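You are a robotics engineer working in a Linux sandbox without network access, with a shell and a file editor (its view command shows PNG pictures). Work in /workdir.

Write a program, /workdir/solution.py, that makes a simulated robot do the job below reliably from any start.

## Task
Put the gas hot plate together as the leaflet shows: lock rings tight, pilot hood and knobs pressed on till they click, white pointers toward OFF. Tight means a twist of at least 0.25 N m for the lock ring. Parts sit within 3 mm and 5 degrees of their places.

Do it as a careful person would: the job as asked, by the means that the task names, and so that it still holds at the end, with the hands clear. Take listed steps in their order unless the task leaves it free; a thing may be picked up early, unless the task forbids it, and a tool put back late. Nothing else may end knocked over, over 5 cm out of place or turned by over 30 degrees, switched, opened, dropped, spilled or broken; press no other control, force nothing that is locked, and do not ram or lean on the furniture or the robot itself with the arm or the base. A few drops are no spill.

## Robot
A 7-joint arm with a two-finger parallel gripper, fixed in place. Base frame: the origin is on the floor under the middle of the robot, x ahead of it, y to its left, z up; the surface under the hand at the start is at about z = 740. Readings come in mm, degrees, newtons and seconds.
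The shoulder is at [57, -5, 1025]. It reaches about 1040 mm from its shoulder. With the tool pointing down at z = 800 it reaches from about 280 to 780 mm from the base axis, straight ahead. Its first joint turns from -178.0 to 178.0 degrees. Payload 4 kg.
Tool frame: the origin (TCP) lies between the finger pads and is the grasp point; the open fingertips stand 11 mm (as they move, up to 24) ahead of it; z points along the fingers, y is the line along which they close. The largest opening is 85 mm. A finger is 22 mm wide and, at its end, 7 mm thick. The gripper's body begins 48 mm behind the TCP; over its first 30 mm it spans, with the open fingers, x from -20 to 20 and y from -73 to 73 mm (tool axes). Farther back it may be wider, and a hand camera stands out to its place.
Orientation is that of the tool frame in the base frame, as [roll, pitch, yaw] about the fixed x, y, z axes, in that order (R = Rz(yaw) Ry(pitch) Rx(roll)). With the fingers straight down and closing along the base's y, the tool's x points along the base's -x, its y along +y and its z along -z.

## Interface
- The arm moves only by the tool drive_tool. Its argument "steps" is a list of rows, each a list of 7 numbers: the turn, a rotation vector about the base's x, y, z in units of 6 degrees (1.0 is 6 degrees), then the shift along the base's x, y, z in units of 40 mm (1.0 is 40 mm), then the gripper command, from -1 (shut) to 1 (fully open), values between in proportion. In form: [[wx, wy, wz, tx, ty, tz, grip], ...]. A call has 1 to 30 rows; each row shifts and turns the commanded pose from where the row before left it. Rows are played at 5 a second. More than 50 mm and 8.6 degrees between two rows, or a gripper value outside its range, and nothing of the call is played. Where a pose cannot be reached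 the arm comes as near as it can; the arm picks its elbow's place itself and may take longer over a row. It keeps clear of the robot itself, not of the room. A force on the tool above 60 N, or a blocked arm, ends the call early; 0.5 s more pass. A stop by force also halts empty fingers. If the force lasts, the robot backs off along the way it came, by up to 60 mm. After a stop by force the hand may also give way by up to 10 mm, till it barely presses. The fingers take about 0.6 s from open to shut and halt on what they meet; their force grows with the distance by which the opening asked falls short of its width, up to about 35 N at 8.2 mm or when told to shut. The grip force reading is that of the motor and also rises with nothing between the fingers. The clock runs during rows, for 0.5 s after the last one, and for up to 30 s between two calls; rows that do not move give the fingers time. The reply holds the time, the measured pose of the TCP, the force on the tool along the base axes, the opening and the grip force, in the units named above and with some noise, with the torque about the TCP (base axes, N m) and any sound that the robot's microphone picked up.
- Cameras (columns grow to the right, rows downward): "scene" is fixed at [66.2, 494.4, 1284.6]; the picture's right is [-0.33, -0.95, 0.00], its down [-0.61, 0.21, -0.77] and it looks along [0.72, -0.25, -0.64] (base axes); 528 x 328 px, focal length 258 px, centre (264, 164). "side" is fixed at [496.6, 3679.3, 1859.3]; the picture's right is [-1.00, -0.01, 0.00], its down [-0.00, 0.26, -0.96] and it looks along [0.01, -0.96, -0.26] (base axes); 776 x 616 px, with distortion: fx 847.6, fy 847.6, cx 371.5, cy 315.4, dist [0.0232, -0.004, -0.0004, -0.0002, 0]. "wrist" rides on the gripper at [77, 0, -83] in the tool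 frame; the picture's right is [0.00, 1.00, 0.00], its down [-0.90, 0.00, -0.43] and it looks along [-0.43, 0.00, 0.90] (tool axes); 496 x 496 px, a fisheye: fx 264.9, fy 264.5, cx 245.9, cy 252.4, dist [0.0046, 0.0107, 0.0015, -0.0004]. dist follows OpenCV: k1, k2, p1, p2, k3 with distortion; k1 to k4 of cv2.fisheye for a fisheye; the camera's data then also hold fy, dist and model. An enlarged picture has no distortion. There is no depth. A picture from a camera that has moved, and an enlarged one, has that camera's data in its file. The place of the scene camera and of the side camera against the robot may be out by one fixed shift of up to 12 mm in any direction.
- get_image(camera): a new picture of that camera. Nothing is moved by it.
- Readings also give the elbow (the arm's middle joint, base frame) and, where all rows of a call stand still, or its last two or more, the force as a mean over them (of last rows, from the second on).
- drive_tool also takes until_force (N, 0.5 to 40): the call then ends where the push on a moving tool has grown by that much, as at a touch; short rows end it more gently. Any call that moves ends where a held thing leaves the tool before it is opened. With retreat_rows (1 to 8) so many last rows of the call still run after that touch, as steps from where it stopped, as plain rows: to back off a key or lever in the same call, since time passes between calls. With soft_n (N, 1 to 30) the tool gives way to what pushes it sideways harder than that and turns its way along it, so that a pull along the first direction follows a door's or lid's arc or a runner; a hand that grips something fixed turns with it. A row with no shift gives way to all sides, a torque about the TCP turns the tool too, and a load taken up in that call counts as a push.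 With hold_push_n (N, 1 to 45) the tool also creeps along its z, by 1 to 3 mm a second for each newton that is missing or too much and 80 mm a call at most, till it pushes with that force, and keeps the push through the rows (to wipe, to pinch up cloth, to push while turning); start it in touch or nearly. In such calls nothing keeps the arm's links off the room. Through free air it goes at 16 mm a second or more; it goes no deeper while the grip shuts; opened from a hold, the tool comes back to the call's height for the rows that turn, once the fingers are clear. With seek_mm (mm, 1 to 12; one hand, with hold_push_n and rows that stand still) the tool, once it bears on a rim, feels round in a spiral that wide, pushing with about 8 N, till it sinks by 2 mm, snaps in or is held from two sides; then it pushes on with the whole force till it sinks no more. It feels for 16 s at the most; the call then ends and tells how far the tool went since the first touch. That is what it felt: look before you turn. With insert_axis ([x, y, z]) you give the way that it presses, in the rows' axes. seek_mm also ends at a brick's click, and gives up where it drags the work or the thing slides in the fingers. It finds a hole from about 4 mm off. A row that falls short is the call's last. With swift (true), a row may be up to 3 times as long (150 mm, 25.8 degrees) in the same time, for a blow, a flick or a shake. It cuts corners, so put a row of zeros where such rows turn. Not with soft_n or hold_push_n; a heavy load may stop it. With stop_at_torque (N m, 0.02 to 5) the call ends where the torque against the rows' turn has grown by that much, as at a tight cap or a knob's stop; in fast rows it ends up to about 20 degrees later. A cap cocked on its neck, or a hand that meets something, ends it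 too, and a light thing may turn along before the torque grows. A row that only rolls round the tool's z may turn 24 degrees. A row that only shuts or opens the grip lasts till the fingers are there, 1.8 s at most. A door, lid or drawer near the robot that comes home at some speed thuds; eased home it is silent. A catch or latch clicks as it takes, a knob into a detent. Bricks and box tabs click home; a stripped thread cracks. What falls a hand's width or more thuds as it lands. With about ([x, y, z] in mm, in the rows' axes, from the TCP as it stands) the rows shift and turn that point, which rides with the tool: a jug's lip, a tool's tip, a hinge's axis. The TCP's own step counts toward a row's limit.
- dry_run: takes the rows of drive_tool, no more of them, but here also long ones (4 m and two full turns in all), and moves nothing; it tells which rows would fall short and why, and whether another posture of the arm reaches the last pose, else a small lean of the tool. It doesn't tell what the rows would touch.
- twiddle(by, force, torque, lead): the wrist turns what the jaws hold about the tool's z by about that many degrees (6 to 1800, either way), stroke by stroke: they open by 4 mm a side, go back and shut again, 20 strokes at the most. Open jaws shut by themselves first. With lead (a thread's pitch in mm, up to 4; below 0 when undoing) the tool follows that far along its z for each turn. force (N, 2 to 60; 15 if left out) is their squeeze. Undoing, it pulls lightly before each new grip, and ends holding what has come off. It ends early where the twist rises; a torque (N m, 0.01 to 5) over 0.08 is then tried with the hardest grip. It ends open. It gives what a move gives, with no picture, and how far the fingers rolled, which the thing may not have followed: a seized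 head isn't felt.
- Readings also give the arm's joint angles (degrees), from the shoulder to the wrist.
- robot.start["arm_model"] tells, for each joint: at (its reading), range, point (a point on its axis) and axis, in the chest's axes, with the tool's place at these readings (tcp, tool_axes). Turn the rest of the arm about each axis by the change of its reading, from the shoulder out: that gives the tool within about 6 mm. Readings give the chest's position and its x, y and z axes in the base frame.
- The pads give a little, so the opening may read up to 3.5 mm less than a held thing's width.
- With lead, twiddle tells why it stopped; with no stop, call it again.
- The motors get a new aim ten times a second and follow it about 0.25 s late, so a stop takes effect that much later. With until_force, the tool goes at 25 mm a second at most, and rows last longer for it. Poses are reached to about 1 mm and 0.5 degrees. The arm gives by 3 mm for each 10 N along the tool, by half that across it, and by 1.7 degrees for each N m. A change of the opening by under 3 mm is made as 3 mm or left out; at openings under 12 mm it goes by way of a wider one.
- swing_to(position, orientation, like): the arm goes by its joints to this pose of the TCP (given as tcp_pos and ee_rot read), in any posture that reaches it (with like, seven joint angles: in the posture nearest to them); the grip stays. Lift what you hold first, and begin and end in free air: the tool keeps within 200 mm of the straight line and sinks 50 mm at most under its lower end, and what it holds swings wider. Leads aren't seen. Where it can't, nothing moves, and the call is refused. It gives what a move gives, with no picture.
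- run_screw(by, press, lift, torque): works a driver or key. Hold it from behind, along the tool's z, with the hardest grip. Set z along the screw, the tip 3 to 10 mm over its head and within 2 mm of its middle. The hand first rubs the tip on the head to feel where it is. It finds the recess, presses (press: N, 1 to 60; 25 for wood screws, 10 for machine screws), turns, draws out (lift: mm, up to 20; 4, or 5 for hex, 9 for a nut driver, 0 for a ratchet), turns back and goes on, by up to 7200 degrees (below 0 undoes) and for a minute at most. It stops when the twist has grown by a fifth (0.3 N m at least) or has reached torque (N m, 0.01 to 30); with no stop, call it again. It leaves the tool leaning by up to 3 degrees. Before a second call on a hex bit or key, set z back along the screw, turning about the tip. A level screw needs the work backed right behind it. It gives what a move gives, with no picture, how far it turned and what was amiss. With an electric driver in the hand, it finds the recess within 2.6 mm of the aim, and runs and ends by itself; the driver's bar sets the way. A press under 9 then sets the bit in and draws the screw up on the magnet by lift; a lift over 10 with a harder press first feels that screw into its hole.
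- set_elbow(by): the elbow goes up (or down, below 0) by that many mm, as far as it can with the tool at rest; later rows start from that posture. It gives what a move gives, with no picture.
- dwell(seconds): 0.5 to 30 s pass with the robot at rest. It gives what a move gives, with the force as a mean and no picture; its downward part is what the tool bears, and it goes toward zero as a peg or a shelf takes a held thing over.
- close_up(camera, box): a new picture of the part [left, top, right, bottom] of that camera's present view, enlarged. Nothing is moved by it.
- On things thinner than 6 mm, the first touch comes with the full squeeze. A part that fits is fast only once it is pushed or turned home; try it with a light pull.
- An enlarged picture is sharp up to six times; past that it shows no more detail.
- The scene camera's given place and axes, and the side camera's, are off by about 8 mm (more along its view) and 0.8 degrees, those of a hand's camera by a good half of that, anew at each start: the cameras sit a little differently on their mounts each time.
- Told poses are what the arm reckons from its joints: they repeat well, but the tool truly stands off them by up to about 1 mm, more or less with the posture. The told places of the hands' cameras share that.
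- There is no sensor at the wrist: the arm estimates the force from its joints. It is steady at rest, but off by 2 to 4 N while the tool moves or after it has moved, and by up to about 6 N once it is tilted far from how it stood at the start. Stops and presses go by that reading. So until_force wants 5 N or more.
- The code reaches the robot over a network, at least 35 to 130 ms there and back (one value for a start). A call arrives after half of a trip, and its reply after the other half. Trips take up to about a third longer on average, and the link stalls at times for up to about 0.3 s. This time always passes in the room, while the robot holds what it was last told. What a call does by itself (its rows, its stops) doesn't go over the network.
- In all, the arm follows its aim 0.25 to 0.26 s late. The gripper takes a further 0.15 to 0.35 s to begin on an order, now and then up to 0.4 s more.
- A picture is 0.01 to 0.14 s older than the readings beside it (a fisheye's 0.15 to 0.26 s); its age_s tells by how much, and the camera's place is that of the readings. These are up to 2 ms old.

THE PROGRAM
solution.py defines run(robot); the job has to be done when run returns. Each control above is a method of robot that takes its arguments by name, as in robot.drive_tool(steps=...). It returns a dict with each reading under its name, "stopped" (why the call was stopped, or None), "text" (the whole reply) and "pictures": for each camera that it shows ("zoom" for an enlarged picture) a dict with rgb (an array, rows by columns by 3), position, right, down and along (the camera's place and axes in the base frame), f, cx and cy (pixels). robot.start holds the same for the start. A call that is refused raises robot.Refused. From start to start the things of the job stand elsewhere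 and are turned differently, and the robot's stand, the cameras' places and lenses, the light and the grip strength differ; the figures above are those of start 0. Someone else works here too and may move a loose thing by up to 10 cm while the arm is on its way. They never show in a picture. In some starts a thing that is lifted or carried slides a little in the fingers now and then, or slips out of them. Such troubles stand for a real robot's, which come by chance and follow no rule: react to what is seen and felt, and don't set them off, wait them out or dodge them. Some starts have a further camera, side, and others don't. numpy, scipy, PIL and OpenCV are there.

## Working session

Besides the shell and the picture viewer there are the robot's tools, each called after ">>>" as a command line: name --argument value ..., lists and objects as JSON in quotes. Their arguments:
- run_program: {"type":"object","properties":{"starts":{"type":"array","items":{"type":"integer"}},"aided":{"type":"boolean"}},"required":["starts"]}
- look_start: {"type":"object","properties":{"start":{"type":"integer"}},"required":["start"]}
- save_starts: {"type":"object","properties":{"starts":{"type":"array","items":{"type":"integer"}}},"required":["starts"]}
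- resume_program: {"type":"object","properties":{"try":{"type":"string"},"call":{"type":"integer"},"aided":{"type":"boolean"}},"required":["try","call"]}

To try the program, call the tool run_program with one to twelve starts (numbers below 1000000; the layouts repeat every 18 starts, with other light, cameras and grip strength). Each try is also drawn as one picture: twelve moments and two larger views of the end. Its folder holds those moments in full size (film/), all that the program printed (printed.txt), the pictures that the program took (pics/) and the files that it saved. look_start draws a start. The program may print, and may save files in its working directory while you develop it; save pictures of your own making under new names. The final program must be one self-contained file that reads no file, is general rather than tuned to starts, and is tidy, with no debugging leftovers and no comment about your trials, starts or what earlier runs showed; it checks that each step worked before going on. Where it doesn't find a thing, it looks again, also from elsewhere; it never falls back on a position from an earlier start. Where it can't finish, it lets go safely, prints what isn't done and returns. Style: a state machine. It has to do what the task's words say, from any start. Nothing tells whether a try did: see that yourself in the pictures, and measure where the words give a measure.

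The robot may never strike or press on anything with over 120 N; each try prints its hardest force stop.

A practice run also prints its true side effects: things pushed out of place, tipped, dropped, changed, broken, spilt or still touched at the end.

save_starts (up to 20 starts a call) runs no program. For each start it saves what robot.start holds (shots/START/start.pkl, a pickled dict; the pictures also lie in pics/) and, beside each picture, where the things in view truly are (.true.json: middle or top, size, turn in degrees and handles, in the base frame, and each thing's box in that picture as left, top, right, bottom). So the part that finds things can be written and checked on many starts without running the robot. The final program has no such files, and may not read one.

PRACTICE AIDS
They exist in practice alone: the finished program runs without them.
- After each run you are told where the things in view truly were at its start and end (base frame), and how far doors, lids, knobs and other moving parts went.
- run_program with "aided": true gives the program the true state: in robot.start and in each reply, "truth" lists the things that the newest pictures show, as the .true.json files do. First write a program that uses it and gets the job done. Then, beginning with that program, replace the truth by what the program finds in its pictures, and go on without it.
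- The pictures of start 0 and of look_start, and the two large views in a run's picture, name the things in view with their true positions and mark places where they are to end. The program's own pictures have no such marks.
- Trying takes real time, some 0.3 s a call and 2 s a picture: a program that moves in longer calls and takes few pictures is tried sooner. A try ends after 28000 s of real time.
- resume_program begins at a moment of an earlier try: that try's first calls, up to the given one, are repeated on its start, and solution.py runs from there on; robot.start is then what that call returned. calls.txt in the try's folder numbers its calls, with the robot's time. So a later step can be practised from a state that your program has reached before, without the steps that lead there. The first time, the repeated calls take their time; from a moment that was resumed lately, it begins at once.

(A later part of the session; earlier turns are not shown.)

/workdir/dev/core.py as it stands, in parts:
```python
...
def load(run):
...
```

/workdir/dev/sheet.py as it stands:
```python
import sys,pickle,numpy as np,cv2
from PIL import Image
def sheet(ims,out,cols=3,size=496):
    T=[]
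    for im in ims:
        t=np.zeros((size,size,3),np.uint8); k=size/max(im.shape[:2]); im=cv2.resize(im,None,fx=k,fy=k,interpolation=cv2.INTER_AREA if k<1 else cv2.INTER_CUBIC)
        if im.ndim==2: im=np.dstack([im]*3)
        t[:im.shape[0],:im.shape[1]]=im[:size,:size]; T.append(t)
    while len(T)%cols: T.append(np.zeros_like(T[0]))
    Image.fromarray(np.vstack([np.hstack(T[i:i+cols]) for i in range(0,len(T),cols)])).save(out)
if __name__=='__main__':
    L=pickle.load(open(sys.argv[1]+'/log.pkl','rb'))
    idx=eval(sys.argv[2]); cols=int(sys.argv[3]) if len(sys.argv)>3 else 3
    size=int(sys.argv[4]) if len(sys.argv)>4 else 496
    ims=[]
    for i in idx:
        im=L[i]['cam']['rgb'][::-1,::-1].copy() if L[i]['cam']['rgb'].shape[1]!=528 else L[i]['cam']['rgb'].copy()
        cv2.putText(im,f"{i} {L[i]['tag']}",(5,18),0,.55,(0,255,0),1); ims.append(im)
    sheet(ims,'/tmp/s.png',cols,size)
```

```bash
cd /workdir && cat src/e_find.py src/c_vision.py
```

```text
# ---------------------------------------------------------------- finding the loose parts

def tint(rgb):
    return np.log((rgb[..., ::2] + 8) / (rgb[..., 1:2] + 8))


def grid(xs, ys, z):
    return np.array([[x, y, z] for x in xs for y in ys], float)


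def disc(radius):
    points = grid(*[np.linspace(-radius, radius, 15)] * 2, 0)
    return points[np.linalg.norm(points, axis=1) <= radius]


class Palette:
    """Tells colours apart by those of the plate's grey top and of the table around it."""

    def __init__(self, views, plate):
        def colours(points, blockers):
            return np.vstack([view.colours(points)[view.behind(blockers).sees(points)] for view in views])

        top = colours(plate @ grid(range(-170, 171, 20), range(-130, 81, 20), 0), [])
        table = colours(plate @ grid([*range(-330, -200, 10), *range(210, 331, 10)], range(-120, 81, 20),
                                     -PLATE_HEIGHT), [Thing(PLATE, plate)])
        self.grey = np.median(tint(top[top.max(1) <= np.median(top.max(1))]), axis=0)
        self.table = np.median(tint(table), axis=0)
        self.brightness = np.median(table.mean(1))

    def share(self, colour, rgb):
        """How well, from 0 to 1, each pixel has the named colour."""
        tints = tint(rgb)
        if colour == "table":
            return ramp(np.linalg.norm(tints - self.table, axis=-1), 0.2, 0.1)
        if colour == "red":
            return ramp(tints[..., 0] - self.grey[0], 0.45, 0.65)
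        if colour == "brass":
            return ramp(tints[..., 1] - self.grey[1], -0.42, -0.56)
        neutral = ramp(np.linalg.norm(tints - self.grey - [-0.02, 0.05], axis=-1), 0.26, 0.16)
        light = ramp(rgb.mean(-1) / self.brightness, 0.55, 0.8)
        return neutral * (1 - light if colour == "dark" else light)


@lru_cache(maxsize=None)
def section(kind, yaw):
    """Points inside a kind's section at its level, and in a band around it, 2 mm apart."""
    half = 2 * int(kind.extent / 2 + 6)
    ticks = np.arange(-half, half + 1, 2.0)
    points = np.stack([*np.meshgrid(ticks, ticks), np.full((len(ticks),) * 2, kind.level)], -1)
    inside = clearance(kind.solids, points @ rot_z(yaw)) < 0
    away = 2 * cv2.distanceTransform((~inside).astype(np.uint8), cv2.DIST_L2, 3)
    return points, inside, (away > 4) & (away < 11)


def find_parts(view, kinds, palette, table):
    """Everything on the table that has the colour and the section of one of the kinds."""
    ahead = view.on_plane(view.lens.centre - [0, 50], table)
    found = []
    for kind in kinds:
        image, places = plan_view(view, ahead + UP * kind.level, min(view.camera.p[2] - table, 400), 2.0)
        colour = palette.share(kind.colour, image).astype(np.float32)
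        yaws = range(0, 90, 5) if kind is GRATE else [0]
        scores = np.array([cv2.filter2D(colour, -1, inside / inside.sum() - band / band.sum())
                           for _, inside, band in (section(kind, yaw) for yaw in yaws)])
        best = scores.max(0)
        for row, column in np.argwhere((best > 0.55) & (best == cv2.dilate(best, np.ones((11, 11))))):
            yaw = yaws[scores[:, row, column].argmax()]
            points, inside, band = section(kind, yaw)
            origin = places[row, column] - UP * kind.level
            ground = palette.share("table", view.colours(origin + points[band])).mean()
            score = float(best[row, column] * min(1.0, 0.3 + ground))
            if score > 0.55 and view.sees(origin + points[inside]).mean() > 0.8:
                found.append(Thing(kind, Pose(origin, rot_z(yaw)), score, doubt=3.0))
    return found


def overlap(a, b):
    return flat_distance(a.middle, b.middle) < 0.9 * (a.kind.radius + b.kind.radius)


def distinct(things, merit):
    """Of sightings that overlap, the best one; but a small one does not oust a much larger one."""
    kept = []
    for thing in sorted(things, key=merit, reverse=True):
        if not any(overlap(thing, other) and thing.kind.radius < 2 * other.kind.radius for other in kept):
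            kept.append(thing)
    return kept


def arrivals(before, now, kind, palette, level):
    """Pixels, with scores, around which a view that was taken twice shows new edges enough for a kind."""
    def steepness(image):
        slopes = [cv2.Sobel(cv2.GaussianBlur(image, (0, 0), 0.8), -1, *order) / 8 for order in ((1, 0), (0, 1))]
        return np.hypot(*slopes).max(2)

    ahead = now.on_plane(now.lens.centre - [0, 50], level)
    (old, _), (new, places) = (plan_view(view, ahead, 1.5 * (now.camera.p[2] - level), 1.0) for view in (before, now))
    fresh = ramp(steepness(new) - 1.3 * cv2.dilate(steepness(old), None), 0.8, 3)
    fresh *= now.sees(places.reshape(-1, 3), 5).reshape(fresh.shape)
    fresh *= 0.4 + 0.6 * cv2.dilate(palette.share(kind.colour, new), None, iterations=2)
    kernel = cv2.getStructuringElement(cv2.MORPH_ELLIPSE, (2 * int(1.1 * kind.extent) + 5,) * 2)
    scores = cv2.filter2D(fresh, -1, kernel / (20 * kind.radius), borderType=cv2.BORDER_CONSTANT)
    scores = cv2.GaussianBlur(scores, (0, 0), kind.radius / 5)
    peaks = (scores > 0.12) & (scores == cv2.dilate(scores, np.ones_like(kernel)))
    return list(zip(now.project(places[peaks]), scores[peaks]))


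def refit(views, thing, reach, turn=3.0):
    """Fits a thing that rests at a known height and tilt, from its pose so far."""
    kind, pose = thing.kind, thing.pose
    on_side = 20 < pose.tilt < 160
    spread = [reach, reach, 0.2, 3 * turn * (abs(pose.tilt - 90) < 1 and kind.symmetry > 0), 0,
              turn * (on_side or kind.symmetry > 0)]
    return fit_shape(views, kind, pose, spread, reach, rot_z(bearing(pose.R[:, 2])))


def fit_held(view, kind, hold):
    """The fit of a part in the fingers, in which it may have slid down or turned."""
    tool = view.tool
    pads, spread = tool @ (18 * UP), [3, 0.7, 2, 3 if kind.large else 1, 4, 3 if kind.symmetry else 0.5]

    def fit_from(pose):
        return fit_shape([view], kind, pose, spread, 3, tool.R, pads)

    best = fit_from(tool @ hold)
    slides = [-slid * UP for slid in (0, 3, 6, 9)]
    shifts = grid((-4, 0, 4), [0], 0) @ tool.R.T if kind is HOOD else [0]
    for sure, turns in (0.78, [0]), (0.62, range(-20, 21, 10) if kind.large else range(-40, 41, 10)):
        if best.support < sure:
            fits = [fit_from((tool @ hold).turned(rotation(turn * tool.R[:, 1]), pads).shifted(slide + shift))
                    for turn, slide, shift in product(turns, slides, shifts)]
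            other = max(fits, key=lambda fit: fit.support)
            best = other if other.support > best.support + 0.08 else best
    return fit_from(best.pose)


def attitudes(kind, tilts):
    """Orientations with these tilts, so near to each other that a fit finds what lies between."""
    rolls = np.arange(0, kind.symmetry or 1, 6 if kind.large else 15)
    return [rot_z(yaw) @ rot_y(tilt) @ rot_z(roll) for tilt in tilts for roll in rolls
            for yaw in np.linspace(0, 360, max(1, round(28 * np.sin(np.radians(tilt)))), endpoint=False)]


def likely_poses(view, thing, tilts, levels, reach):
    """The poses that best meet the picture's edges, of those that rest on a level near the thing."""
    kind = thing.kind.with_inner_edges() if len(tilts) > 1 else thing.kind
    pixel = view.project(thing.middle)
    edges, tries = EdgeMap(view, kind, thing.middle, reach), []
    for axes, level in product(attitudes(kind, tilts), levels):
        middle = view.on_plane(pixel, level - ((kind.skin - kind.middle) @ axes[2]).min())
        tries.append(edges.place(Pose(middle - axes @ kind.middle, axes)))
    return [fit.pose for fit in sorted(tries, key=lambda fit: -fit.support)]


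def best_resting(views, kind, poses):
    fits = [refit(views, Thing(kind, pose), 2 + kind.extent / 12, 8) for pose in poses]
    return max((refit(views, Thing(kind, fit.pose), 1) for fit in fits), key=lambda fit: fit.support)


def examine(view, thing, table):
    """The fit of a part that lies on the table as it was laid out."""
    return best_resting([view], thing.kind, likely_poses(view, thing, thing.kind.tilts[:1], [table], 12)[:8])


def sunk(kind, pose, plate):
    """From 0 to 1, how far a pose is ruled out by the plate's body."""
    return ramp(np.mean(clearance(PLATE.solids, plate.local(pose @ kind.skin)) < -2), 0.04, 0.25)


def ranged(views, kind, poses):
    """Poses that suit the first view, each moved along its line of sight to suit the others; the best first."""
    maps, fits = [EdgeMap(view, kind, poses[0] @ kind.middle, 2) for view in views], []
    for pose in poses:
        sight = pose @ kind.middle - views[0].camera.p
        moves = np.outer(np.linspace(-24, 24, 41), sight / length(sight))
        scores = sum(edges.scores(pose, moves) for edges in maps)
        fits.append(Fit(pose.shifted(moves[scores.argmax()]), scores.max()))
    return [fit.pose for fit in sorted(fits, key=lambda fit: -fit.support)]


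def cap_side(views, kind, pose):
    """A cap's pose with that side up which the pictures show; its peg is faint and is looked for by itself."""
    upright, inverted = sorted((pose, kind.turned_over(pose)), key=lambda option: option.tilt)
    if upright.tilt > 55:
        return pose
    return inverted if fit_shape(views, PEG, inverted, [0.7, 0.7, 0.7, 1, 1, 0], 1.2).support > 0.15 else upright


def examine_tumbled(views, kind, likely, levels, plate):
    """The fit of a part that may lie in any way, on one of the levels or on other things."""
    is_cap, kind = kind in (LARGE_CAP, SMALL_CAP), kind.with_inner_edges()

    def free_fit(pose, reach):
        return fit_shape(views, kind, pose, [reach, reach, reach, 8, 8, 8], reach)

    def merit(fit):
        height = min((fit.pose @ kind.skin)[:, 2].min() - np.array(levels), key=abs)
        return (fit.support - 0.06 * ramp(abs(height), 1.5, 5) - 0.6 * sunk(kind, fit.pose, plate)
                - 0.6 * ramp(min(levels) - (fit.pose @ kind.skin)[:, 2].min(), 2, 10))

    poses = ranged(views, kind, likely[:80])[:20]
    poses += [kind.turned_over(pose) for pose in poses[:6] if 180 in kind.tilts]
    fits = sorted((free_fit(pose, 2 + kind.extent / 10) for pose in poses), key=merit)
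    best = max((free_fit(fit.pose, 2) for fit in fits[-8:]), key=merit)
    for tilt in {kind.tilts[0], 0, 180} & set(kind.tilts):
        resting = [pose for pose in likely if abs(pose.tilt - tilt) < 1][:4]
        if resting and merit(fit := best_resting(views, kind, resting)) + 0.04 > merit(best):
            best = replace(fit, support=fit.support + 0.04)
    return Fit(cap_side(views, kind, best.pose) if is_cap else best.pose, merit(best))


# ---------------------------------------------------------------- pictures

NOMINAL_MOUNT = Pose([77.0, 0.0, -83.0], rot_y(-25.5) @ rot_z(90))


class Lens:
    """Projection of a pinhole or fisheye picture; a pixel's centre has whole coordinates."""

    def __init__(self, picture):
        self.focal = np.array([picture["f"], picture.get("fy", picture["f"])], float)
        self.centre = np.array([picture["cx"], picture["cy"]], float) - 0.5
        self.fisheye = np.array(picture["dist"], float) if picture.get("model") == "fisheye" else None

    def stretch(self, angle):
        return 1 + sum(k * angle ** (2 * i + 2) for i, k in enumerate(self.fisheye))

    def project(self, points):
        if self.fisheye is None:
            return self.centre + self.focal * points[..., :2] / np.maximum(points[..., 2:], 1e-3)
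        off_axis = np.maximum(np.linalg.norm(points[..., :2], axis=-1, keepdims=True), 1e-9)
        angle = np.arctan2(off_axis, points[..., 2:])
        return self.centre + self.focal * points[..., :2] / off_axis * angle * self.stretch(angle)

    def rays(self, pixels):
        xy = (np.asarray(pixels, float) - self.centre) / self.focal
        size = np.maximum(np.linalg.norm(xy, axis=-1, keepdims=True), 1e-9)
        angle = np.arctan(size)
        if self.fisheye is not None:
            for _ in range(6):
                angle = size / self.stretch(angle)
        return np.concatenate([xy / size * np.sin(angle), np.cos(angle)], -1)


class View:
    """A picture of the hand's camera with the tool pose and opening at which it was taken."""

    def __init__(self, picture, tool, opening, mount):
        self.rgb = np.asarray(picture["rgb"], np.float32)
        self.lens = Lens(picture)
        self.tool, self.opening, self.camera = tool, opening, tool @ mount
        self.blockers = []

    def behind(self, things):
        """The same view, for what may be hidden by these things."""
        view = copy(self)
        view.blockers = things
        return view

    def project(self, points):
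        return self.lens.project(self.camera.local(points))

    def on_plane(self, pixels, height):
        rays = self.lens.rays(pixels) @ self.camera.R.T
        return self.camera.p + rays * (height - self.camera.p[2]) / np.minimum(rays[..., 2:], -1e-3)

    def sample(self, pixels):
        pixels = np.asarray(pixels, np.float32)
        return cv2.remap(self.rgb, pixels[..., 0], pixels[..., 1], cv2.INTER_LINEAR,
                         borderMode=cv2.BORDER_REPLICATE)

    def colours(self, points):
        return self.sample(self.project(points)[None])[0]

    def sees(self, points, grow=2.0):
        """Which points lie in the picture and are not hidden by the hand or a blocker."""
        pixels = self.project(points)
        inside = np.all((pixels > 3) & (pixels < np.array(self.rgb.shape[1::-1]) - 4), axis=1)
        if self.lens.fisheye is not None:
            inside &= np.linalg.norm(pixels - self.lens.centre, axis=1) < 1.06 * self.lens.focal[0]
        for thing in self.blockers:
            inside &= ~crossed(thing.kind.solids, thing.pose.local(points), thing.pose.local(self.camera.p), -0.3)
        return inside & ~hand_hides(self.tool.local(points), self.tool.local(self.camera.p), self.opening, grow)

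    def pixel_size(self, point):
        local = self.camera.local(point)
        return (local[2] if self.lens.fisheye is None else np.linalg.norm(local)) / self.lens.focal[0]


# ---------------------------------------------------------------- fitting shapes to edges

def visible_edges(view, kind, pose):
    """Points and directions, in the kind's frame, of the edges that the view shows.

    For a dark kind only the outline counts; its directions have the background on their left.
    """
    eye = pose.local(view.camera.p)
    curves = [curve for shape in (*kind.solids, *kind.marks) for curve in shape.edges(eye, kind.spacing)]
    points, tangents = (np.vstack(column) for column in zip(*curves))
    keep = ~crossed(kind.solids, points, eye, -0.12)
    points, tangents = points[keep], tangents[keep]
    if kind.colour == "dark":
        across = np.cross(tangents, points - eye)
        across /= np.maximum(np.linalg.norm(across, axis=1, keepdims=True), 1e-9)
        left, right = (np.any([crossed(kind.solids, eye, eye + 3 * (points + side * gap * across - eye))
                               for gap in (0.3, 1.2)], axis=0) for side in (1, -1))
        tangents = np.where(left[:, None], -tangents, tangents)
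        points, tangents = points[left != right], tangents[left != right]
    keep = view.sees(pose @ points)
    return points[keep], tangents[keep]


def edge_pixels(view, pose, points, tangents):
    """Where edge points show, and the edges' directions in the picture."""
    pixels = view.project(pose @ points)
    along = view.project(pose @ (points + 0.2 * tangents)) - pixels
    return pixels, along / np.maximum(np.linalg.norm(along, axis=1, keepdims=True), 1e-9)


class EdgeMatch:
    """The picture's edges that lie next to those of a shape, `reach` away at most."""

    def __init__(self, view, kind, pose, reach):
        self.view, self.size = view, view.pixel_size(pose @ kind.middle)
        self.points, tangents = visible_edges(view, kind, pose)
        pixels, along = edge_pixels(view, pose, self.points, tangents)
        self.normals = along[:, ::-1] * [1, -1]
        window = reach / self.size
        offsets = np.arange(-np.ceil(window) - 1.25, np.ceil(window) + 1.3, 0.25)
        lines = pixels[:, None] + self.normals[:, None] * offsets[:, None]
        strength = self.profiles(kind, lines, along) if len(lines) else np.zeros((0, len(offsets) - 10))
        peaks = np.zeros_like(strength)
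        peaks[:, 1:-1] = strength[:, 1:-1] * (strength[:, 1:-1] >= np.maximum(strength[:, :-2], strength[:, 2:]))
        best = np.argmax(np.sqrt(peaks) * np.exp(-0.5 * (offsets[5:-5] / window) ** 2), axis=1)
        self.strength = peaks[np.arange(len(best)), best]
        self.targets = lines[np.arange(len(best)), best + 5]

    def profiles(self, kind, lines, along):
        """How much more the colour changes down each of the lines than across it."""
        strands = [cv2.GaussianBlur(self.view.sample(lines + step * along[:, None]), (7, 1), 1.5)
                   for step in (-1.5, -0.5, 0.5, 1.5)]
        colours = sum(strands) / 4
        change, slant = colours[:, 10:] - colours[:, :-10], (strands[3] - strands[0])[:, 5:-5]
        if kind.colour == "dark":
            return np.maximum(change.mean(2) - np.abs(slant.mean(2)) / 2, 0) * 100 / (colours[:, 10:].mean(2) + 40)
        return np.maximum(np.linalg.norm(change, axis=2) - np.linalg.norm(slant, axis=2) / 2, 0) / np.sqrt(3)

    def misses(self, pose):
        return ((self.view.project(pose @ self.points) - self.targets) * self.normals).sum(1) * self.size


@dataclass
class Fit:
    """A fitted pose, and the share of its edges that the pictures bear out."""
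    pose: Pose
    support: float


def fit_shape(views, kind, guess, spread, reach, axes=np.eye(3), pivot=None):
    """Moves a shape from a guess until its edges lie on those of the pictures.

    `spread` is how far it may plausibly shift along and turn about `axes` (six numbers), and
    `reach` how far from the guess its edges are looked for at first.
    """
    pivot = guess @ kind.middle if pivot is None else pivot
    spread = np.maximum(np.asarray(spread, float), 1e-4)

    def moved(values):
        return guess.turned(rotation(axes @ values[3:]), pivot).shifted(axes @ values[:3])

    def misses(values):
        pose = moved(values)
        return np.concatenate([match.misses(pose) for match in matches])

    x, fine = np.zeros(6), max(0.5, *(2 * view.pixel_size(pivot) for view in views))
    for window in np.geomspace(max(reach, fine), fine, 6):
        matches = [EdgeMatch(view, kind, moved(x), window) for view in views]
        strength = np.concatenate([match.strength for match in matches])
        if len(strength) < 10:
            return Fit(guess, 0.0)
        start = misses(x)
        slope = np.column_stack([(misses(x + 0.01 * e) - start) / 0.01 for e in np.eye(6)])
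        for _ in range(4):
            miss = misses(x)
            weight = ramp(strength, 3, 18) / (1 + (miss / (0.3 * window)) ** 2) ** 2 / window ** 2
            x -= np.linalg.solve(slope.T @ (slope * weight[:, None]) + np.diag(spread ** -2),
                                 slope.T @ (miss * weight) + x / spread ** 2)
    return Fit(moved(x), float(np.mean((np.abs(misses(x)) < 0.6 * fine) * ramp(strength, 3, 9))))


class EdgeMap:
    """A picture's edges, sorted by direction and widened, to try many poses of a kind quickly."""

    def __init__(self, view, kind, point, reach):
        self.view, self.kind = view, kind
        self.scale = min(1.0, 50 * view.pixel_size(point) / kind.extent)
        image = cv2.resize(view.rgb, None, fx=self.scale, fy=self.scale, interpolation=cv2.INTER_AREA)
        image = cv2.GaussianBlur(image, (0, 0), 0.6)
        right, down = (cv2.Sobel(image, -1, *order) / 6 for order in ((1, 0), (0, 1)))
        self.border = 2 * int(reach / view.pixel_size(point) * self.scale / 2 + 1)
        layers = []
        for angle in np.radians(range(0, 180, 15)):
            along, across = (np.linalg.norm(right * np.cos(a) + down * np.sin(a), axis=2)
                             for a in (angle, angle + np.pi / 2))
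            sure = ramp(across - 2 * along, 2, 14).astype(np.float32)
            wide = np.max([share * cv2.dilate(sure, np.ones((size, size)))
                           for size, share in ((1, 1), (3, 0.85), (5, 0.65), (9, 0.4))], axis=0)
            layers.append(np.pad(wide, self.border))
        self.layers = np.array(layers)
        self.shifts = np.array(list(product(range(-self.border, self.border + 1, 2), repeat=2)))

    def cells(self, pose, moves):
        """Where in the layers some of the shape's edge points fall, for each of the moves; None if few show."""
        points, tangents = visible_edges(self.view, self.kind, pose)
        if len(points) < 10:
            return None
        every = 1 + len(points) // 160
        _, along = edge_pixels(self.view, pose, points[::every], tangents[::every])
        directions = np.round(np.degrees(np.arctan2(along[:, 1], along[:, 0])) / 15).astype(int) % 12
        pixels = self.view.project((pose @ points[::every])[:, None] + moves)
        columns, rows = np.moveaxis(((pixels + 0.5) * self.scale).astype(int), -1, 0) + self.border
        return np.ravel_multi_index((directions[:, None], rows, columns), self.layers.shape, mode="clip")

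    def scores(self, pose, moves):
        """The share of the shape's edges that meet the picture's, for each of the moves."""
        cells = self.cells(pose, moves)
        return np.zeros(len(moves)) if cells is None else self.layers.take(cells).mean(0)

    def place(self, pose):
        """The pose, shifted on its level to where it meets most edges, with the share that it meets."""
        cells = self.cells(pose, np.zeros((1, 3)))
        if cells is None:
            return Fit(pose, 0.0)
        scores = self.layers.take(cells + self.shifts @ [1, self.layers.shape[2]], mode="clip").mean(0)
        middle = pose @ self.kind.middle
        pixel = self.view.project(middle) + self.shifts[scores.argmax()] / self.scale
        return Fit(pose.shifted(self.view.on_plane(pixel, middle[2]) - middle), float(scores.max()))
```

```bash
cd /workdir && sed -n 262,372p runs/019_start19/out.txt | cut -c1-230; grep -n "^#76[0-9]" runs/019_start19/trace.txt | cut -c1-330
```

```text
SEAT small burner head #714 t=1356.3
   pic 190 hold s0.95 d [-0.  -0.   0.1] turn [-0.1  0.1 -0.1] tilt 0.3 err [-1.5  0.8  0.5] true yaw 102.0 tilt 0 foot 857.0
   pic 190 post s0.71 d [-1.2 -0.9 -0. ] turn [-0. -0.  0.] tilt 0.0 
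   feel True left [0.58 0.58 2.74] F [-1.5, -1.8, 0.1] above seat -0.3
CHECK small burner head #725 t=1372.9
   pic 192 head s0.92 d [ 1.6  0.7 -0. ] turn [-0.1  0.  -0. ] tilt 0.1 err [-0.3  0.6  0.4] true yaw 102.0 tilt 0 foot 820.0
LOCATE large burner cap #729 t=1377.2
   pic 194 examine s0.87 d [ 0.6 -1.3 -0.1] turn [ 0. -0.  0.] tilt 0.0 err [-1.5  0.3  0.5] true yaw -52.0 tilt 0 foot 740.0
   plan FIT0  0.6 w58 (-0,-0,16) (-0,0,7)
PICK large burner cap #733 t=1381.9
   pic 195 cap s0.88 d [ 0.6 -0.3 -0.1] turn [ 0. -0.  0.] tilt 0.0 err [-1.   0.   0.5] true yaw -52.0 tilt 0 foot 740.0
   pic 196 cap s0.99 d [-0.3 -0.2 -0.2] turn [ 0. -0.  0.] tilt 0.0 err [-1.2 -0.2  0.3] true yaw -52.0 tilt 0 foot 740.0
   pic 197 hold s0.97 d [-0.4 -1.1 -0.4] turn [ 0.  -0.6  0. ] tilt 0.6 err [-0.6 -0.8 -1. ] true yaw -52.0 tilt 1 foot 784.0
SEAT large burner cap #745 t=1395.7
   DROPPED large burner cap at [518.7 257.3 853.1] row 0 of 1
   TROUBLE the part has slipped from the fingers | #748 dwell   1402.1 [518.7, 257.3, 853.1] [-180.0, 0.0, 45.2] F [-2.0, 0.6, 0.7] T [-0.11, -0.41, -0.2] w 0.0 24.5
RECOVER large burner cap #748 t=1402.1
SEEK large burner cap #748 t=1402.1
   suspects [(array([499., 307., 748.]), 1.71)] [([503.0, 313.0, 747.0], 180)]
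LOCATE large burner cap #756 t=1413.5
   pic 202 TUMBLED s0.77 d [-0.7 -0.9 -0.4] turn [ 104.5 -130.8  -14.3] tilt 179.6 err [-1.4 -0.5  2.1] true yaw 88.0 tilt 180 foot 740.0
   plan SET_ASIDE65  28.2 w58 (24,-60,21) (-44,24,61)
PICK large burner cap #763 t=1425.3
   pic 203 cap s0.99 d [ 1.  -0.8 -0.1] turn [-0. -0.  0.] tilt 179.6 err [-0.5 -1.3  2. ] true yaw 88.0 tilt 180 foot 740.0
      #768 drive_tool [499.5, 302.6, 769.5] F [-2.5, -1.2, 0.6] w 74.5 the upper arm leant on something, up to 67 N hardest press of base, trunk or arm so far: 67 N stops so far: 1 stopped in row 8: the arm was blocked (upper arm 
   TROUBLE stopped in row 8: the arm was blocked (upper arm on something outside); the commanded pose is now the measured one | #768 drive_tool 8 {'until_force': 8.0} 1455.1 [499.5, 302.6, 769.5] [176.6, -65.3, 48.4] F [-2.5, -1.2
RECOVER large burner cap #768 t=1455.1
      #769 dwell [499.5, 302.5, 769.6] F [-2.6, -1.3, 0.5] w 74.5 the upper arm leant on something, up to 7 N hardest press of base, trunk or arm so far: 67 N stops so far: 1
      #770 drive_tool [499.7, 303.0, 769.6] F [-2.5, -0.8, 0.2] w 85.0 the upper arm leant on something, up to 9 N hardest press of base, trunk or arm so far: 67 N stops so far: 1
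      #771 drive_tool [499.6, 301.5, 814.5] F [-3.3, -0.5, -0.2] w 85.0 the upper arm leant on something, up to 9 N hardest press of base, trunk or arm so far: 67 N stops so far: 1
      #772 drive_tool [500.0, 301.1, 1020.1] F [-1.4, -1.6, 0.2] w 85.0 hardest press of base, trunk or arm so far: 67 N stops so far: 1
      #773 swing_to [480.3, -2.4, 1019.8] F [-1.5, 0.3, 2.9] w 85.0 hardest press of base, trunk or arm so far: 67 N stops so far: 1
LOCATE large burner cap #773 t=1471.9
      #774 drive_tool [474.6, 292.3, 868.4] F [-0.7, 0.6, 1.5] w 85.0 hardest press of base, trunk or arm so far: 67 N stops so far: 1
      #775 dwell [474.8, 292.0, 868.7] F [-0.9, 0.6, 1.4] w 85.0 hardest press of base, trunk or arm so far: 67 N stops so far: 1
      #778 drive_tool [433.0, 273.9, 846.3] F [-2.0, 0.5, 1.1] w 85.0 hardest press of base, trunk or arm so far: 67 N stops so far: 1
      #779 dwell [433.1, 274.0, 846.3] F [-2.0, 0.4, 1.1] w 85.0 hardest press of base, trunk or arm so far: 67 N stops so far: 1
   pic 206 TUMBLED s0.85 d [-0.9 -0.7 -1.5] turn [ 72.1 149.8   9.5] tilt 180.0 err [-1.7 -0.5  0.9] true yaw 88.0 tilt 180 foot 740.0
   plan SET_ASIDE65  32.0 w58 (23,-61,21) (-44,24,61)
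PICK large burner cap #780 t=1481.5
      #781 drive_tool [493.9, 305.1, 820.6] F [-1.5, -1.0, -1.0] w 74.5 hardest press of base, trunk or arm so far: 67 N stops so far: 1
      #782 dwell [493.8, 305.2, 820.4] F [-1.7, -1.0, -0.8] w 74.5 hardest press of base, trunk or arm so far: 67 N stops so far: 1
   pic 207 cap s0.98 d [ 0.9 -0.8  0. ] turn [-0. -0. -0.] tilt 180.0 err [-0.7 -1.3  0.9] true yaw 88.0 tilt 180 foot 740.0
      #784 drive_tool [495.1, 304.6, 790.9] F [-1.8, -1.7, 2.0] w 74.5 hardest press of base, trunk or arm so far: 67 N stops so far: 1
      #785 drive_tool [495.0, 304.0, 760.1] F [-1.0, 1.2, 0.6] w 74.5 hardest press of base, trunk or arm so far: 67 N stops so far: 1
      #786 dwell [495.0, 304.0, 760.2] F [-1.1, 1.1, 0.8] w 74.5 hardest press of base, trunk or arm so far: 67 N stops so far: 1
   pic 208 cap s0.96 d [-0.3  0.5  0. ] turn [-0. -0. -0.] tilt 180.0 err [-1.  -0.7  1. ] true yaw 88.0 tilt 180 foot 740.0
      #788 drive_tool [494.9, 304.1, 760.3] F [-1.5, 1.4, 0.8] w 58.1 hardest press of base, trunk or arm so far: 67 N stops so far: 1
      #789 drive_tool [495.6, 304.1, 804.7] F [-1.3, 0.1, -2.0] w 58.1 hardest press of base, trunk or arm so far: 67 N stops so far: 1
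      #790 dwell [495.6, 304.1, 804.5] F [-1.4, 0.1, -1.7] w 58.1 hardest press of base, trunk or arm so far: 67 N stops so far: 1
   pic 209 hold s0.99 d [1.1 0.2 0.1] turn [-0.7  0.2 -0.2] tilt 179.3 err [-0.1 -0.4  0.3] true yaw 87.0 tilt 180 foot 784.0
SET_ASIDE large burner cap #791 t=1513.9
      #792 drive_tool [495.5, 304.0, 824.9] F [-1.5, -0.4, -1.4] w 58.1 hardest press of base, trunk or arm so far: 67 N stops so far: 1
      #793 drive_tool [493.8, 307.7, 824.5] F [-1.1, 1.0, 0.7] w 6.6 hardest press of base, trunk or arm so far: 67 N stops so far: 1 stopped in row 14: the held thing left the tool
   TROUBLE stopped in row 14: the held thing left the tool; the commanded pose is now the measured one | #793 drive_tool 21  1518.7 [493.8, 307.7, 824.5] [162.2, 11.6, 92.3] F [-1.1, 1.0, 0.7] T [-0.2, 0.05, 0.03] w 6.6 2.3 hardes
RECOVER large burner cap #793 t=1518.7
      #794 dwell [493.6, 307.5, 824.5] F [-1.5, 1.0, 0.3] w 0.0 hardest press of base, trunk or arm so far: 67 N stops so far: 1
SEEK large burner cap #794 t=1519.7
      #795 drive_tool [493.6, 307.3, 885.1] F [1.3, 0.3, 0.8] w 0.0 hardest press of base, trunk or arm so far: 67 N stops so far: 1
      #796 drive_tool [475.1, 292.4, 880.1] F [-0.6, 0.8, -0.8] w 85.0 hardest press of base, trunk or arm so far: 67 N stops so far: 1
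      #797 drive_tool [474.9, 292.3, 869.0] F [-0.5, 0.6, 1.4] w 85.0 hardest press of base, trunk or arm so far: 67 N stops so far: 1
      #798 dwell [475.0, 292.4, 869.5] F [-0.5, 0.5, 1.3] w 85.0 hardest press of base, trunk or arm so far: 67 N stops so far: 1
      #800 drive_tool [572.5, -3.5, 985.3] F [-1.3, 2.1, 1.0] w 85.0 hardest press of base, trunk or arm so far: 67 N stops so far: 1
      #801 dwell [572.4, -3.1, 985.3] F [-1.4, 2.1, 1.2] w 85.0 hardest press of base, trunk or arm so far: 67 N stops so far: 1
   suspects [(array([513., 263., 748.]), 1.31)] [([512.0, 262.0, 747.0], 180)]
LOCATE large burner cap #802 t=1532.3
      #803 drive_tool [483.4, 245.8, 868.2] F [-1.3, 0.8, 1.2] w 85.0 hardest press of base, trunk or arm so far: 67 N stops so far: 1
      #804 dwell [483.7, 245.6, 868.2] F [-1.3, 0.9, 1.3] w 85.0 hardest press of base, trunk or arm so far: 67 N stops so far: 1
      #807 drive_tool [440.1, 229.7, 846.3] F [-2.1, -0.4, 0.5] w 85.0 hardest press of base, trunk or arm so far: 67 N stops so far: 1
      #808 dwell [440.1, 229.6, 846.1] F [-2.1, -0.6, 0.5] w 85.0 hardest press of base, trunk or arm so far: 67 N stops so far: 1
   pic 214 TUMBLED s0.86 d [-1.6 -0.4 -1.7] turn [132.7 105.8  17.5] tilt 180.0 err [-1.6 -0.4  0.8] true yaw 112.0 tilt 180 foot 740.0
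   plan SET_ASIDE65  34.0 w58 (-35,-55,-33) (-44,23,63)
PICK large burner cap #809 t=1543.6
      #810 drive_tool [500.9, 258.5, 845.6] F [-3.1, -0.8, 0.4] w 74.5 hardest press of base, trunk or arm so far: 67 N stops so far: 1
      #811 drive_tool [500.9, 258.9, 820.5] F [-1.1, -2.0, 1.6] w 74.5 hardest press of base, trunk or arm so far: 67 N stops so far: 1
      #812 dwell [500.9, 258.9, 820.7] F [-1.1, -2.0, 1.6] w 74.5 hardest press of base, trunk or arm so far: 67 N stops so far: 1
   pic 215 cap s0.99 d [ 0.5 -1.1 -0. ] turn [-0. -0.  0.] tilt 180.0 err [-1.1 -1.5  0.8] true yaw 112.0 tilt 180 foot 740.0
      #814 drive_tool [501.8, 257.6, 790.4] F [-2.3, -1.9, 0.3] w 74.5 hardest press of base, trunk or arm so far: 67 N stops so far: 1
      #815 drive_tool [501.8, 257.2, 759.3] F [-2.1, -0.4, 0.5] w 74.5 hardest press of base, trunk or arm so far: 67 N stops so far: 1
      #816 dwell [501.8, 257.2, 759.6] F [-2.3, -0.5, 0.5] w 74.5 hardest press of base, trunk or arm so far: 67 N stops so far: 1
   pic 216 cap s0.99 d [ 0.   0.7 -0. ] turn [-0.  0.  0.] tilt 180.0 err [-1.1 -0.8  0.7] true yaw 112.0 tilt 180 foot 740.0
      #818 drive_tool [501.7, 257.7, 759.9] F [-2.1, -0.7, 0.0] w 57.7 hardest press of base, trunk or arm so far: 67 N stops so far: 1
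      #819 drive_tool [501.5, 257.7, 804.3] F [-1.7, -0.7, -2.1] w 57.7 hardest press of base, trunk or arm so far: 67 N stops so far: 1
      #820 dwell [501.6, 257.8, 804.3] F [-2.3, -1.3, -2.0] w 57.7 hardest press of base, trunk or arm so far: 67 N stops so far: 1
   pic 217 hold s0.99 d [ 0.2 -0.5  0.3] turn [-0.5  0.7 -0.2] tilt 179.3 err [-1.2 -1.   0.3] true yaw 111.0 tilt 180 foot 784.0
SET_ASIDE large burner cap #821 t=1577.9
      #822 drive_tool [501.6, 257.2, 825.2] F [-2.0, -1.0, 0.9] w 48.3 hardest press of base, trunk or arm so far: 67 N stops so far: 1
      #823 drive_tool [501.3, 257.3, 824.7] F [-2.1, -0.3, 0.7] w 46.9 hardest press of base, trunk or arm so far: 67 N stops so far: 1 stopped in row 1: the held thing left the tool
   TROUBLE stopped in row 1: the held thing left the tool; the commanded pose is now the measured one | #823 drive_tool 23  1579.5 [501.3, 257.3, 824.7] [-179.8, -65.1, 15.0] F [-2.1, -0.3, 0.7] T [-0.13, -0.12, 0.07] w 46.9 0.0 h
RECOVER large burner cap #823 t=1579.5
      #824 dwell [501.3, 257.3, 824.8] F [-2.0, -0.4, 0.7] w 0.0 hardest press of base, trunk or arm so far: 67 N stops so far: 1
SEEK large burner cap #824 t=1580.6
      #825 drive_tool [501.2, 257.5, 885.3] F [-1.6, -1.7, -0.2] w 0.0 hardest press of base, trunk or arm so far: 67 N stops so far: 1
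      #826 drive_tool [483.2, 245.9, 868.1] F [-2.2, 1.2, 0.2] w 85.0 hardest press of base, trunk or arm so far: 67 N stops so far: 1
      #827 dwell [483.2, 245.9, 868.1] F [-1.9, 1.0, 0.2] w 85.0 hardest press of base, trunk or arm so far: 67 N stops so far: 1
      #829 drive_tool [572.3, -2.8, 984.8] F [-0.8, 1.6, 0.9] w 85.0 hardest press of base, trunk or arm so far: 67 N stops so far: 1
      #830 dwell [572.2, -2.4, 984.6] F [-0.9, 1.6, 0.9] w 85.0 hardest press of base, trunk or arm so far: 67 N stops so far: 1
   suspects [(array([506., 258., 748.]), 1.27)] [([510.0, 261.0, 747.0], 180)]
LOCATE large burner cap #831 t=1591.9
      #832 drive_tool [477.0, 242.4, 867.7] F [-1.8, 0.6, 0.3] w 85.0 hardest press of base, trunk or arm so far: 67 N stops so far: 1
      #833 dwell [477.2, 242.2, 867.5] F [-1.8, 0.7, 0.4] w 85.0 hardest press of base, trunk or arm so far: 67 N stops so far: 1
      #836 drive_tool [425.8, 284.4, 838.2] F [-1.6, 1.8, 0.6] w 85.0 hardest press of base, trunk or arm so far: 67 N stops so far: 1
      #837 dwell [425.9, 284.4, 838.1] F [-1.4, 1.6, 0.7] w 85.0 hardest press of base, trunk or arm so far: 67 N stops so far: 1
   pic 222 TUMBLED s0.60 d [-1.5 -0.8 -0.7] turn [  -0.7 -173.7  -19.6] tilt 177.4 err [-1.   0.4  1.8] true yaw 113.0 tilt 180 foot 740.0
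   plan SET_ASIDE65  26.6 w58 (-39,-49,-37) (-44,23,63)
PICK large burner cap #838 t=1602.9
      #839 drive_tool [497.0, 259.1, 830.4] F [-1.5, -0.6, 0.3] w 74.5 hardest press of base, trunk or arm so far: 67 N stops so far: 1
      #840 drive_tool [497.5, 258.4, 819.9] F [-2.1, -0.5, 0.8] w 74.5 hardest press of base, trunk or arm so far: 67 N stops so far: 1
      #841 dwell [497.3, 258.4, 820.1] F [-2.2, -0.5, 0.8] w 74.5 hardest press of base, trunk or arm so far: 67 N stops so far: 1
   pic 223 cap s0.98 d [ 0.6 -1.8 -0.1] turn [-0.  0. -0.] tilt 177.4 err [-0.4 -1.4  1.7] true yaw 113.0 tilt 180 foot 740.0
      #843 drive_tool [498.1, 256.7, 790.1] F [-1.2, -0.1, 0.5] w 74.5 hardest press of base, trunk or arm so far: 67 N stops so far: 1
760:#760 close_up pic 201 locate cap
761:#761 drive_tool 8  1424.2 [415.6, 327.7, 837.8] [151.4, -29.6, 32.9] F [-1.0, -0.7, 0.2] T [-0.02, -0.41, -0.01] w 85.0 0.1 q [64.1, 39.2, -3.6, 112.8, 68.3, 46.1, -99.0]
762:#762 dwell   1425.3 [415.6, 328.2, 838.0] [151.5, -29.6, 32.9] F [-1.2, -0.6, -0.1] T [-0.03, -0.46, -0.01] w 85.0 0.1 q [64.1, 39.1, -3.7, 112.8, 68.3, 46.1, -98.9]
763:#763 close_up pic 202 locate cap
764:#764 drive_tool 12  1449.8 [492.4, 303.8, 821.1] [-178.7, -64.8, 43.8] F [-2.2, -1.2, 0.3] T [-0.15, -0.17, -0.17] w 74.5 0.1 q [-21.5, 92.3, -68.3, 139.1, 175.4, 71.3, -95.5]
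765:#765 dwell   1450.8 [492.5, 303.6, 821.1] [-178.7, -64.8, 43.8] F [-2.1, -1.1, 0.2] T [-0.16, -0.17, -0.17] w 74.5 0.1 q [-21.5, 92.3, -68.3, 139.1, 175.4, 71.3, -95.6]
766:#766 close_up pic 203 pick cap
767:#767 drive_tool 4  1452.6 [494.0, 302.8, 791.3] [-178.9, -64.8, 43.9] F [-1.7, 0.7, 1.7] T [-0.39, -0.11, -0.15] w 74.5 0.1 q [-26.0, 108.4, -74.8, 137.2, 175.3, 71.6, -77.3]
768:#768 drive_tool 8 {'until_force': 8.0} 1455.1 [499.5, 302.6, 769.5] [176.6, -65.3, 48.4] F [-2.5, -1.2, 0.6] T [-0.18, 0.01, -0.21] w 74.5 0.0 the upper arm leant on something, up to 67 N hardest press of base, trunk or arm so far: 67 N stops so far: 1 stopped in row 8: the arm was blocked (upper arm on something outside) q 
769:#769 dwell   1456.2 [499.5, 302.5, 769.6] [176.6, -65.3, 48.4] F [-2.6, -1.3, 0.5] T [-0.17, -0.02, -0.22] w 74.5 0.1 the upper arm leant on something, up to 7 N hardest press of base, trunk or arm so far: 67 N stops so far: 1 q [-29.9, 121.9, -80.4, 134.9, 175.3, 70.2, -59.5]
```

```bash
cd /workdir && cat dev/core.py | head -60; python3 - <<'E'
import pickle
s=pickle.load(open('shots/0/start.pkl','rb'))
m=s['arm_model']
for k,v in m.items(): print(k,v)
E
```

```text
import glob,pickle
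for _f in sorted(glob.glob('/workdir/src/[a-h]_*.py')): exec(compile(open(_f).read(),_f,'exec'))
np.set_printoptions(precision=2,suppress=True,linewidth=160)
from sheet import sheet
def draw(view,kind,pose,im=None,col=(0,255,0),r=0):
    im=np.clip(view.rgb,0,255).astype(np.uint8) if im is None else im
    p,t=visible_edges(view,kind,pose)
    for u in view.project(pose@p): cv2.circle(im,(int(round(u[0])),int(round(u[1]))),r,col,-1)
    return im

def load(run):
    L=[]
    import os
    d=run if os.path.isdir(run) else glob.glob(f'/workdir/runs/{run}*')[0]
    with open(d+'/log.pkl','rb') as f:
        while True:
            try: l=pickle.load(f)
            except EOFError: break
            L.append(l)
    return L
def view_of(l):
    c=dict(l['cam']); c['rgb']=cv2.imdecode(c['jpg'],1)
    return View(c,Pose(l['p'],l['R']),l['w'],Pose(*l['mount']))
def show(run,idx,cols=4,size=400):
    L=load(run); ims=[]
    for i in idx:
        if i>=len(L): break
        im=cv2.imdecode(L[i]['cam']['jpg'],1).copy(); cv2.putText(im,f"{L[i]['i']} {L[i]['tag']}",(5,22),0,.7,(0,255,0),2); ims.append(im)
    sheet(ims,'/tmp/s.png',cols,size)
PARTS=list(dict.fromkeys(s.kind for s in leaflet_steps())); KN={k.name:k for k in PARTS}
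KA={**KN,**{x.name:x for x in(PIN,STEM,LARGE_POST)}}
def scene_of(L,i):
    st=L[i]['st']; reach=Reach(pickle.load(open('/workdir/shots/0/start.pkl','rb')))
    pal=Palette.__new__(Palette); pal.__dict__.update(st['pal'])
    sc=Scene(Pose(*st['plate']),pal,reach.shoulder)
    sc.fitted=[Thing(KA[a],Pose(p,R)) for a,p,R,_ in st['fitted']]
    sc.loose=[Thing(KA[a],Pose(p,R),s,0 if s==1 else 3) for a,p,R,s in st['loose']]
    for l in L[:i+1]:
        for a,p,R,s in (l['st'] or {}).get('loose',[]):
            if s>.8 and s!=1 and all(flat_distance(p,q)>40 for q in sc.spots): sc.spots.append(p+KA[a].middle)
    return sc,reach
def desc(reach,tool): p=reach.polar(tool); return f'({p[3]:.0f},{p[4]:.0f},{p[5]:.0f})'
at [-30.11, 24.93, -64.4, 89.83, 22.76, 79.64, 143.66]
range [[-175.0, 175.0], [-126.0, 126.0], [-175.0, 175.0], [2.0, 145.0], [-175.0, 175.0], [-117.0, 117.0], [-175.0, 175.0]]
point [[60.0, 0.0, -128.4], [57.3, -4.7, 0.0], [130.8, -54.6, 190.8], [204.4, -94.1, 384.0], [366.4, 32.4, 349.0], [450.3, 94.3, 330.0], [450.3, 94.4, 162.6]]
axis [[0.0, 0.0, 1.0], [0.5016, 0.8651, 0.0], [-0.3646, 0.2114, -0.9068], [-0.4907, 0.7841, 0.3801], [-0.7925, -0.5829, 0.1794], [-0.5926, 0.8055, -0.0005], [-0.0007, 0.0001, 1.0]]
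slides [False, False, False, False, False, False, False]
tcp [450.4, 94.4, 20.5]
tool_axes [[-1.0, 0.0, -0.0007], [0.0, 1.0, -0.0001], [0.0007, -0.0001, -1.0]]
```

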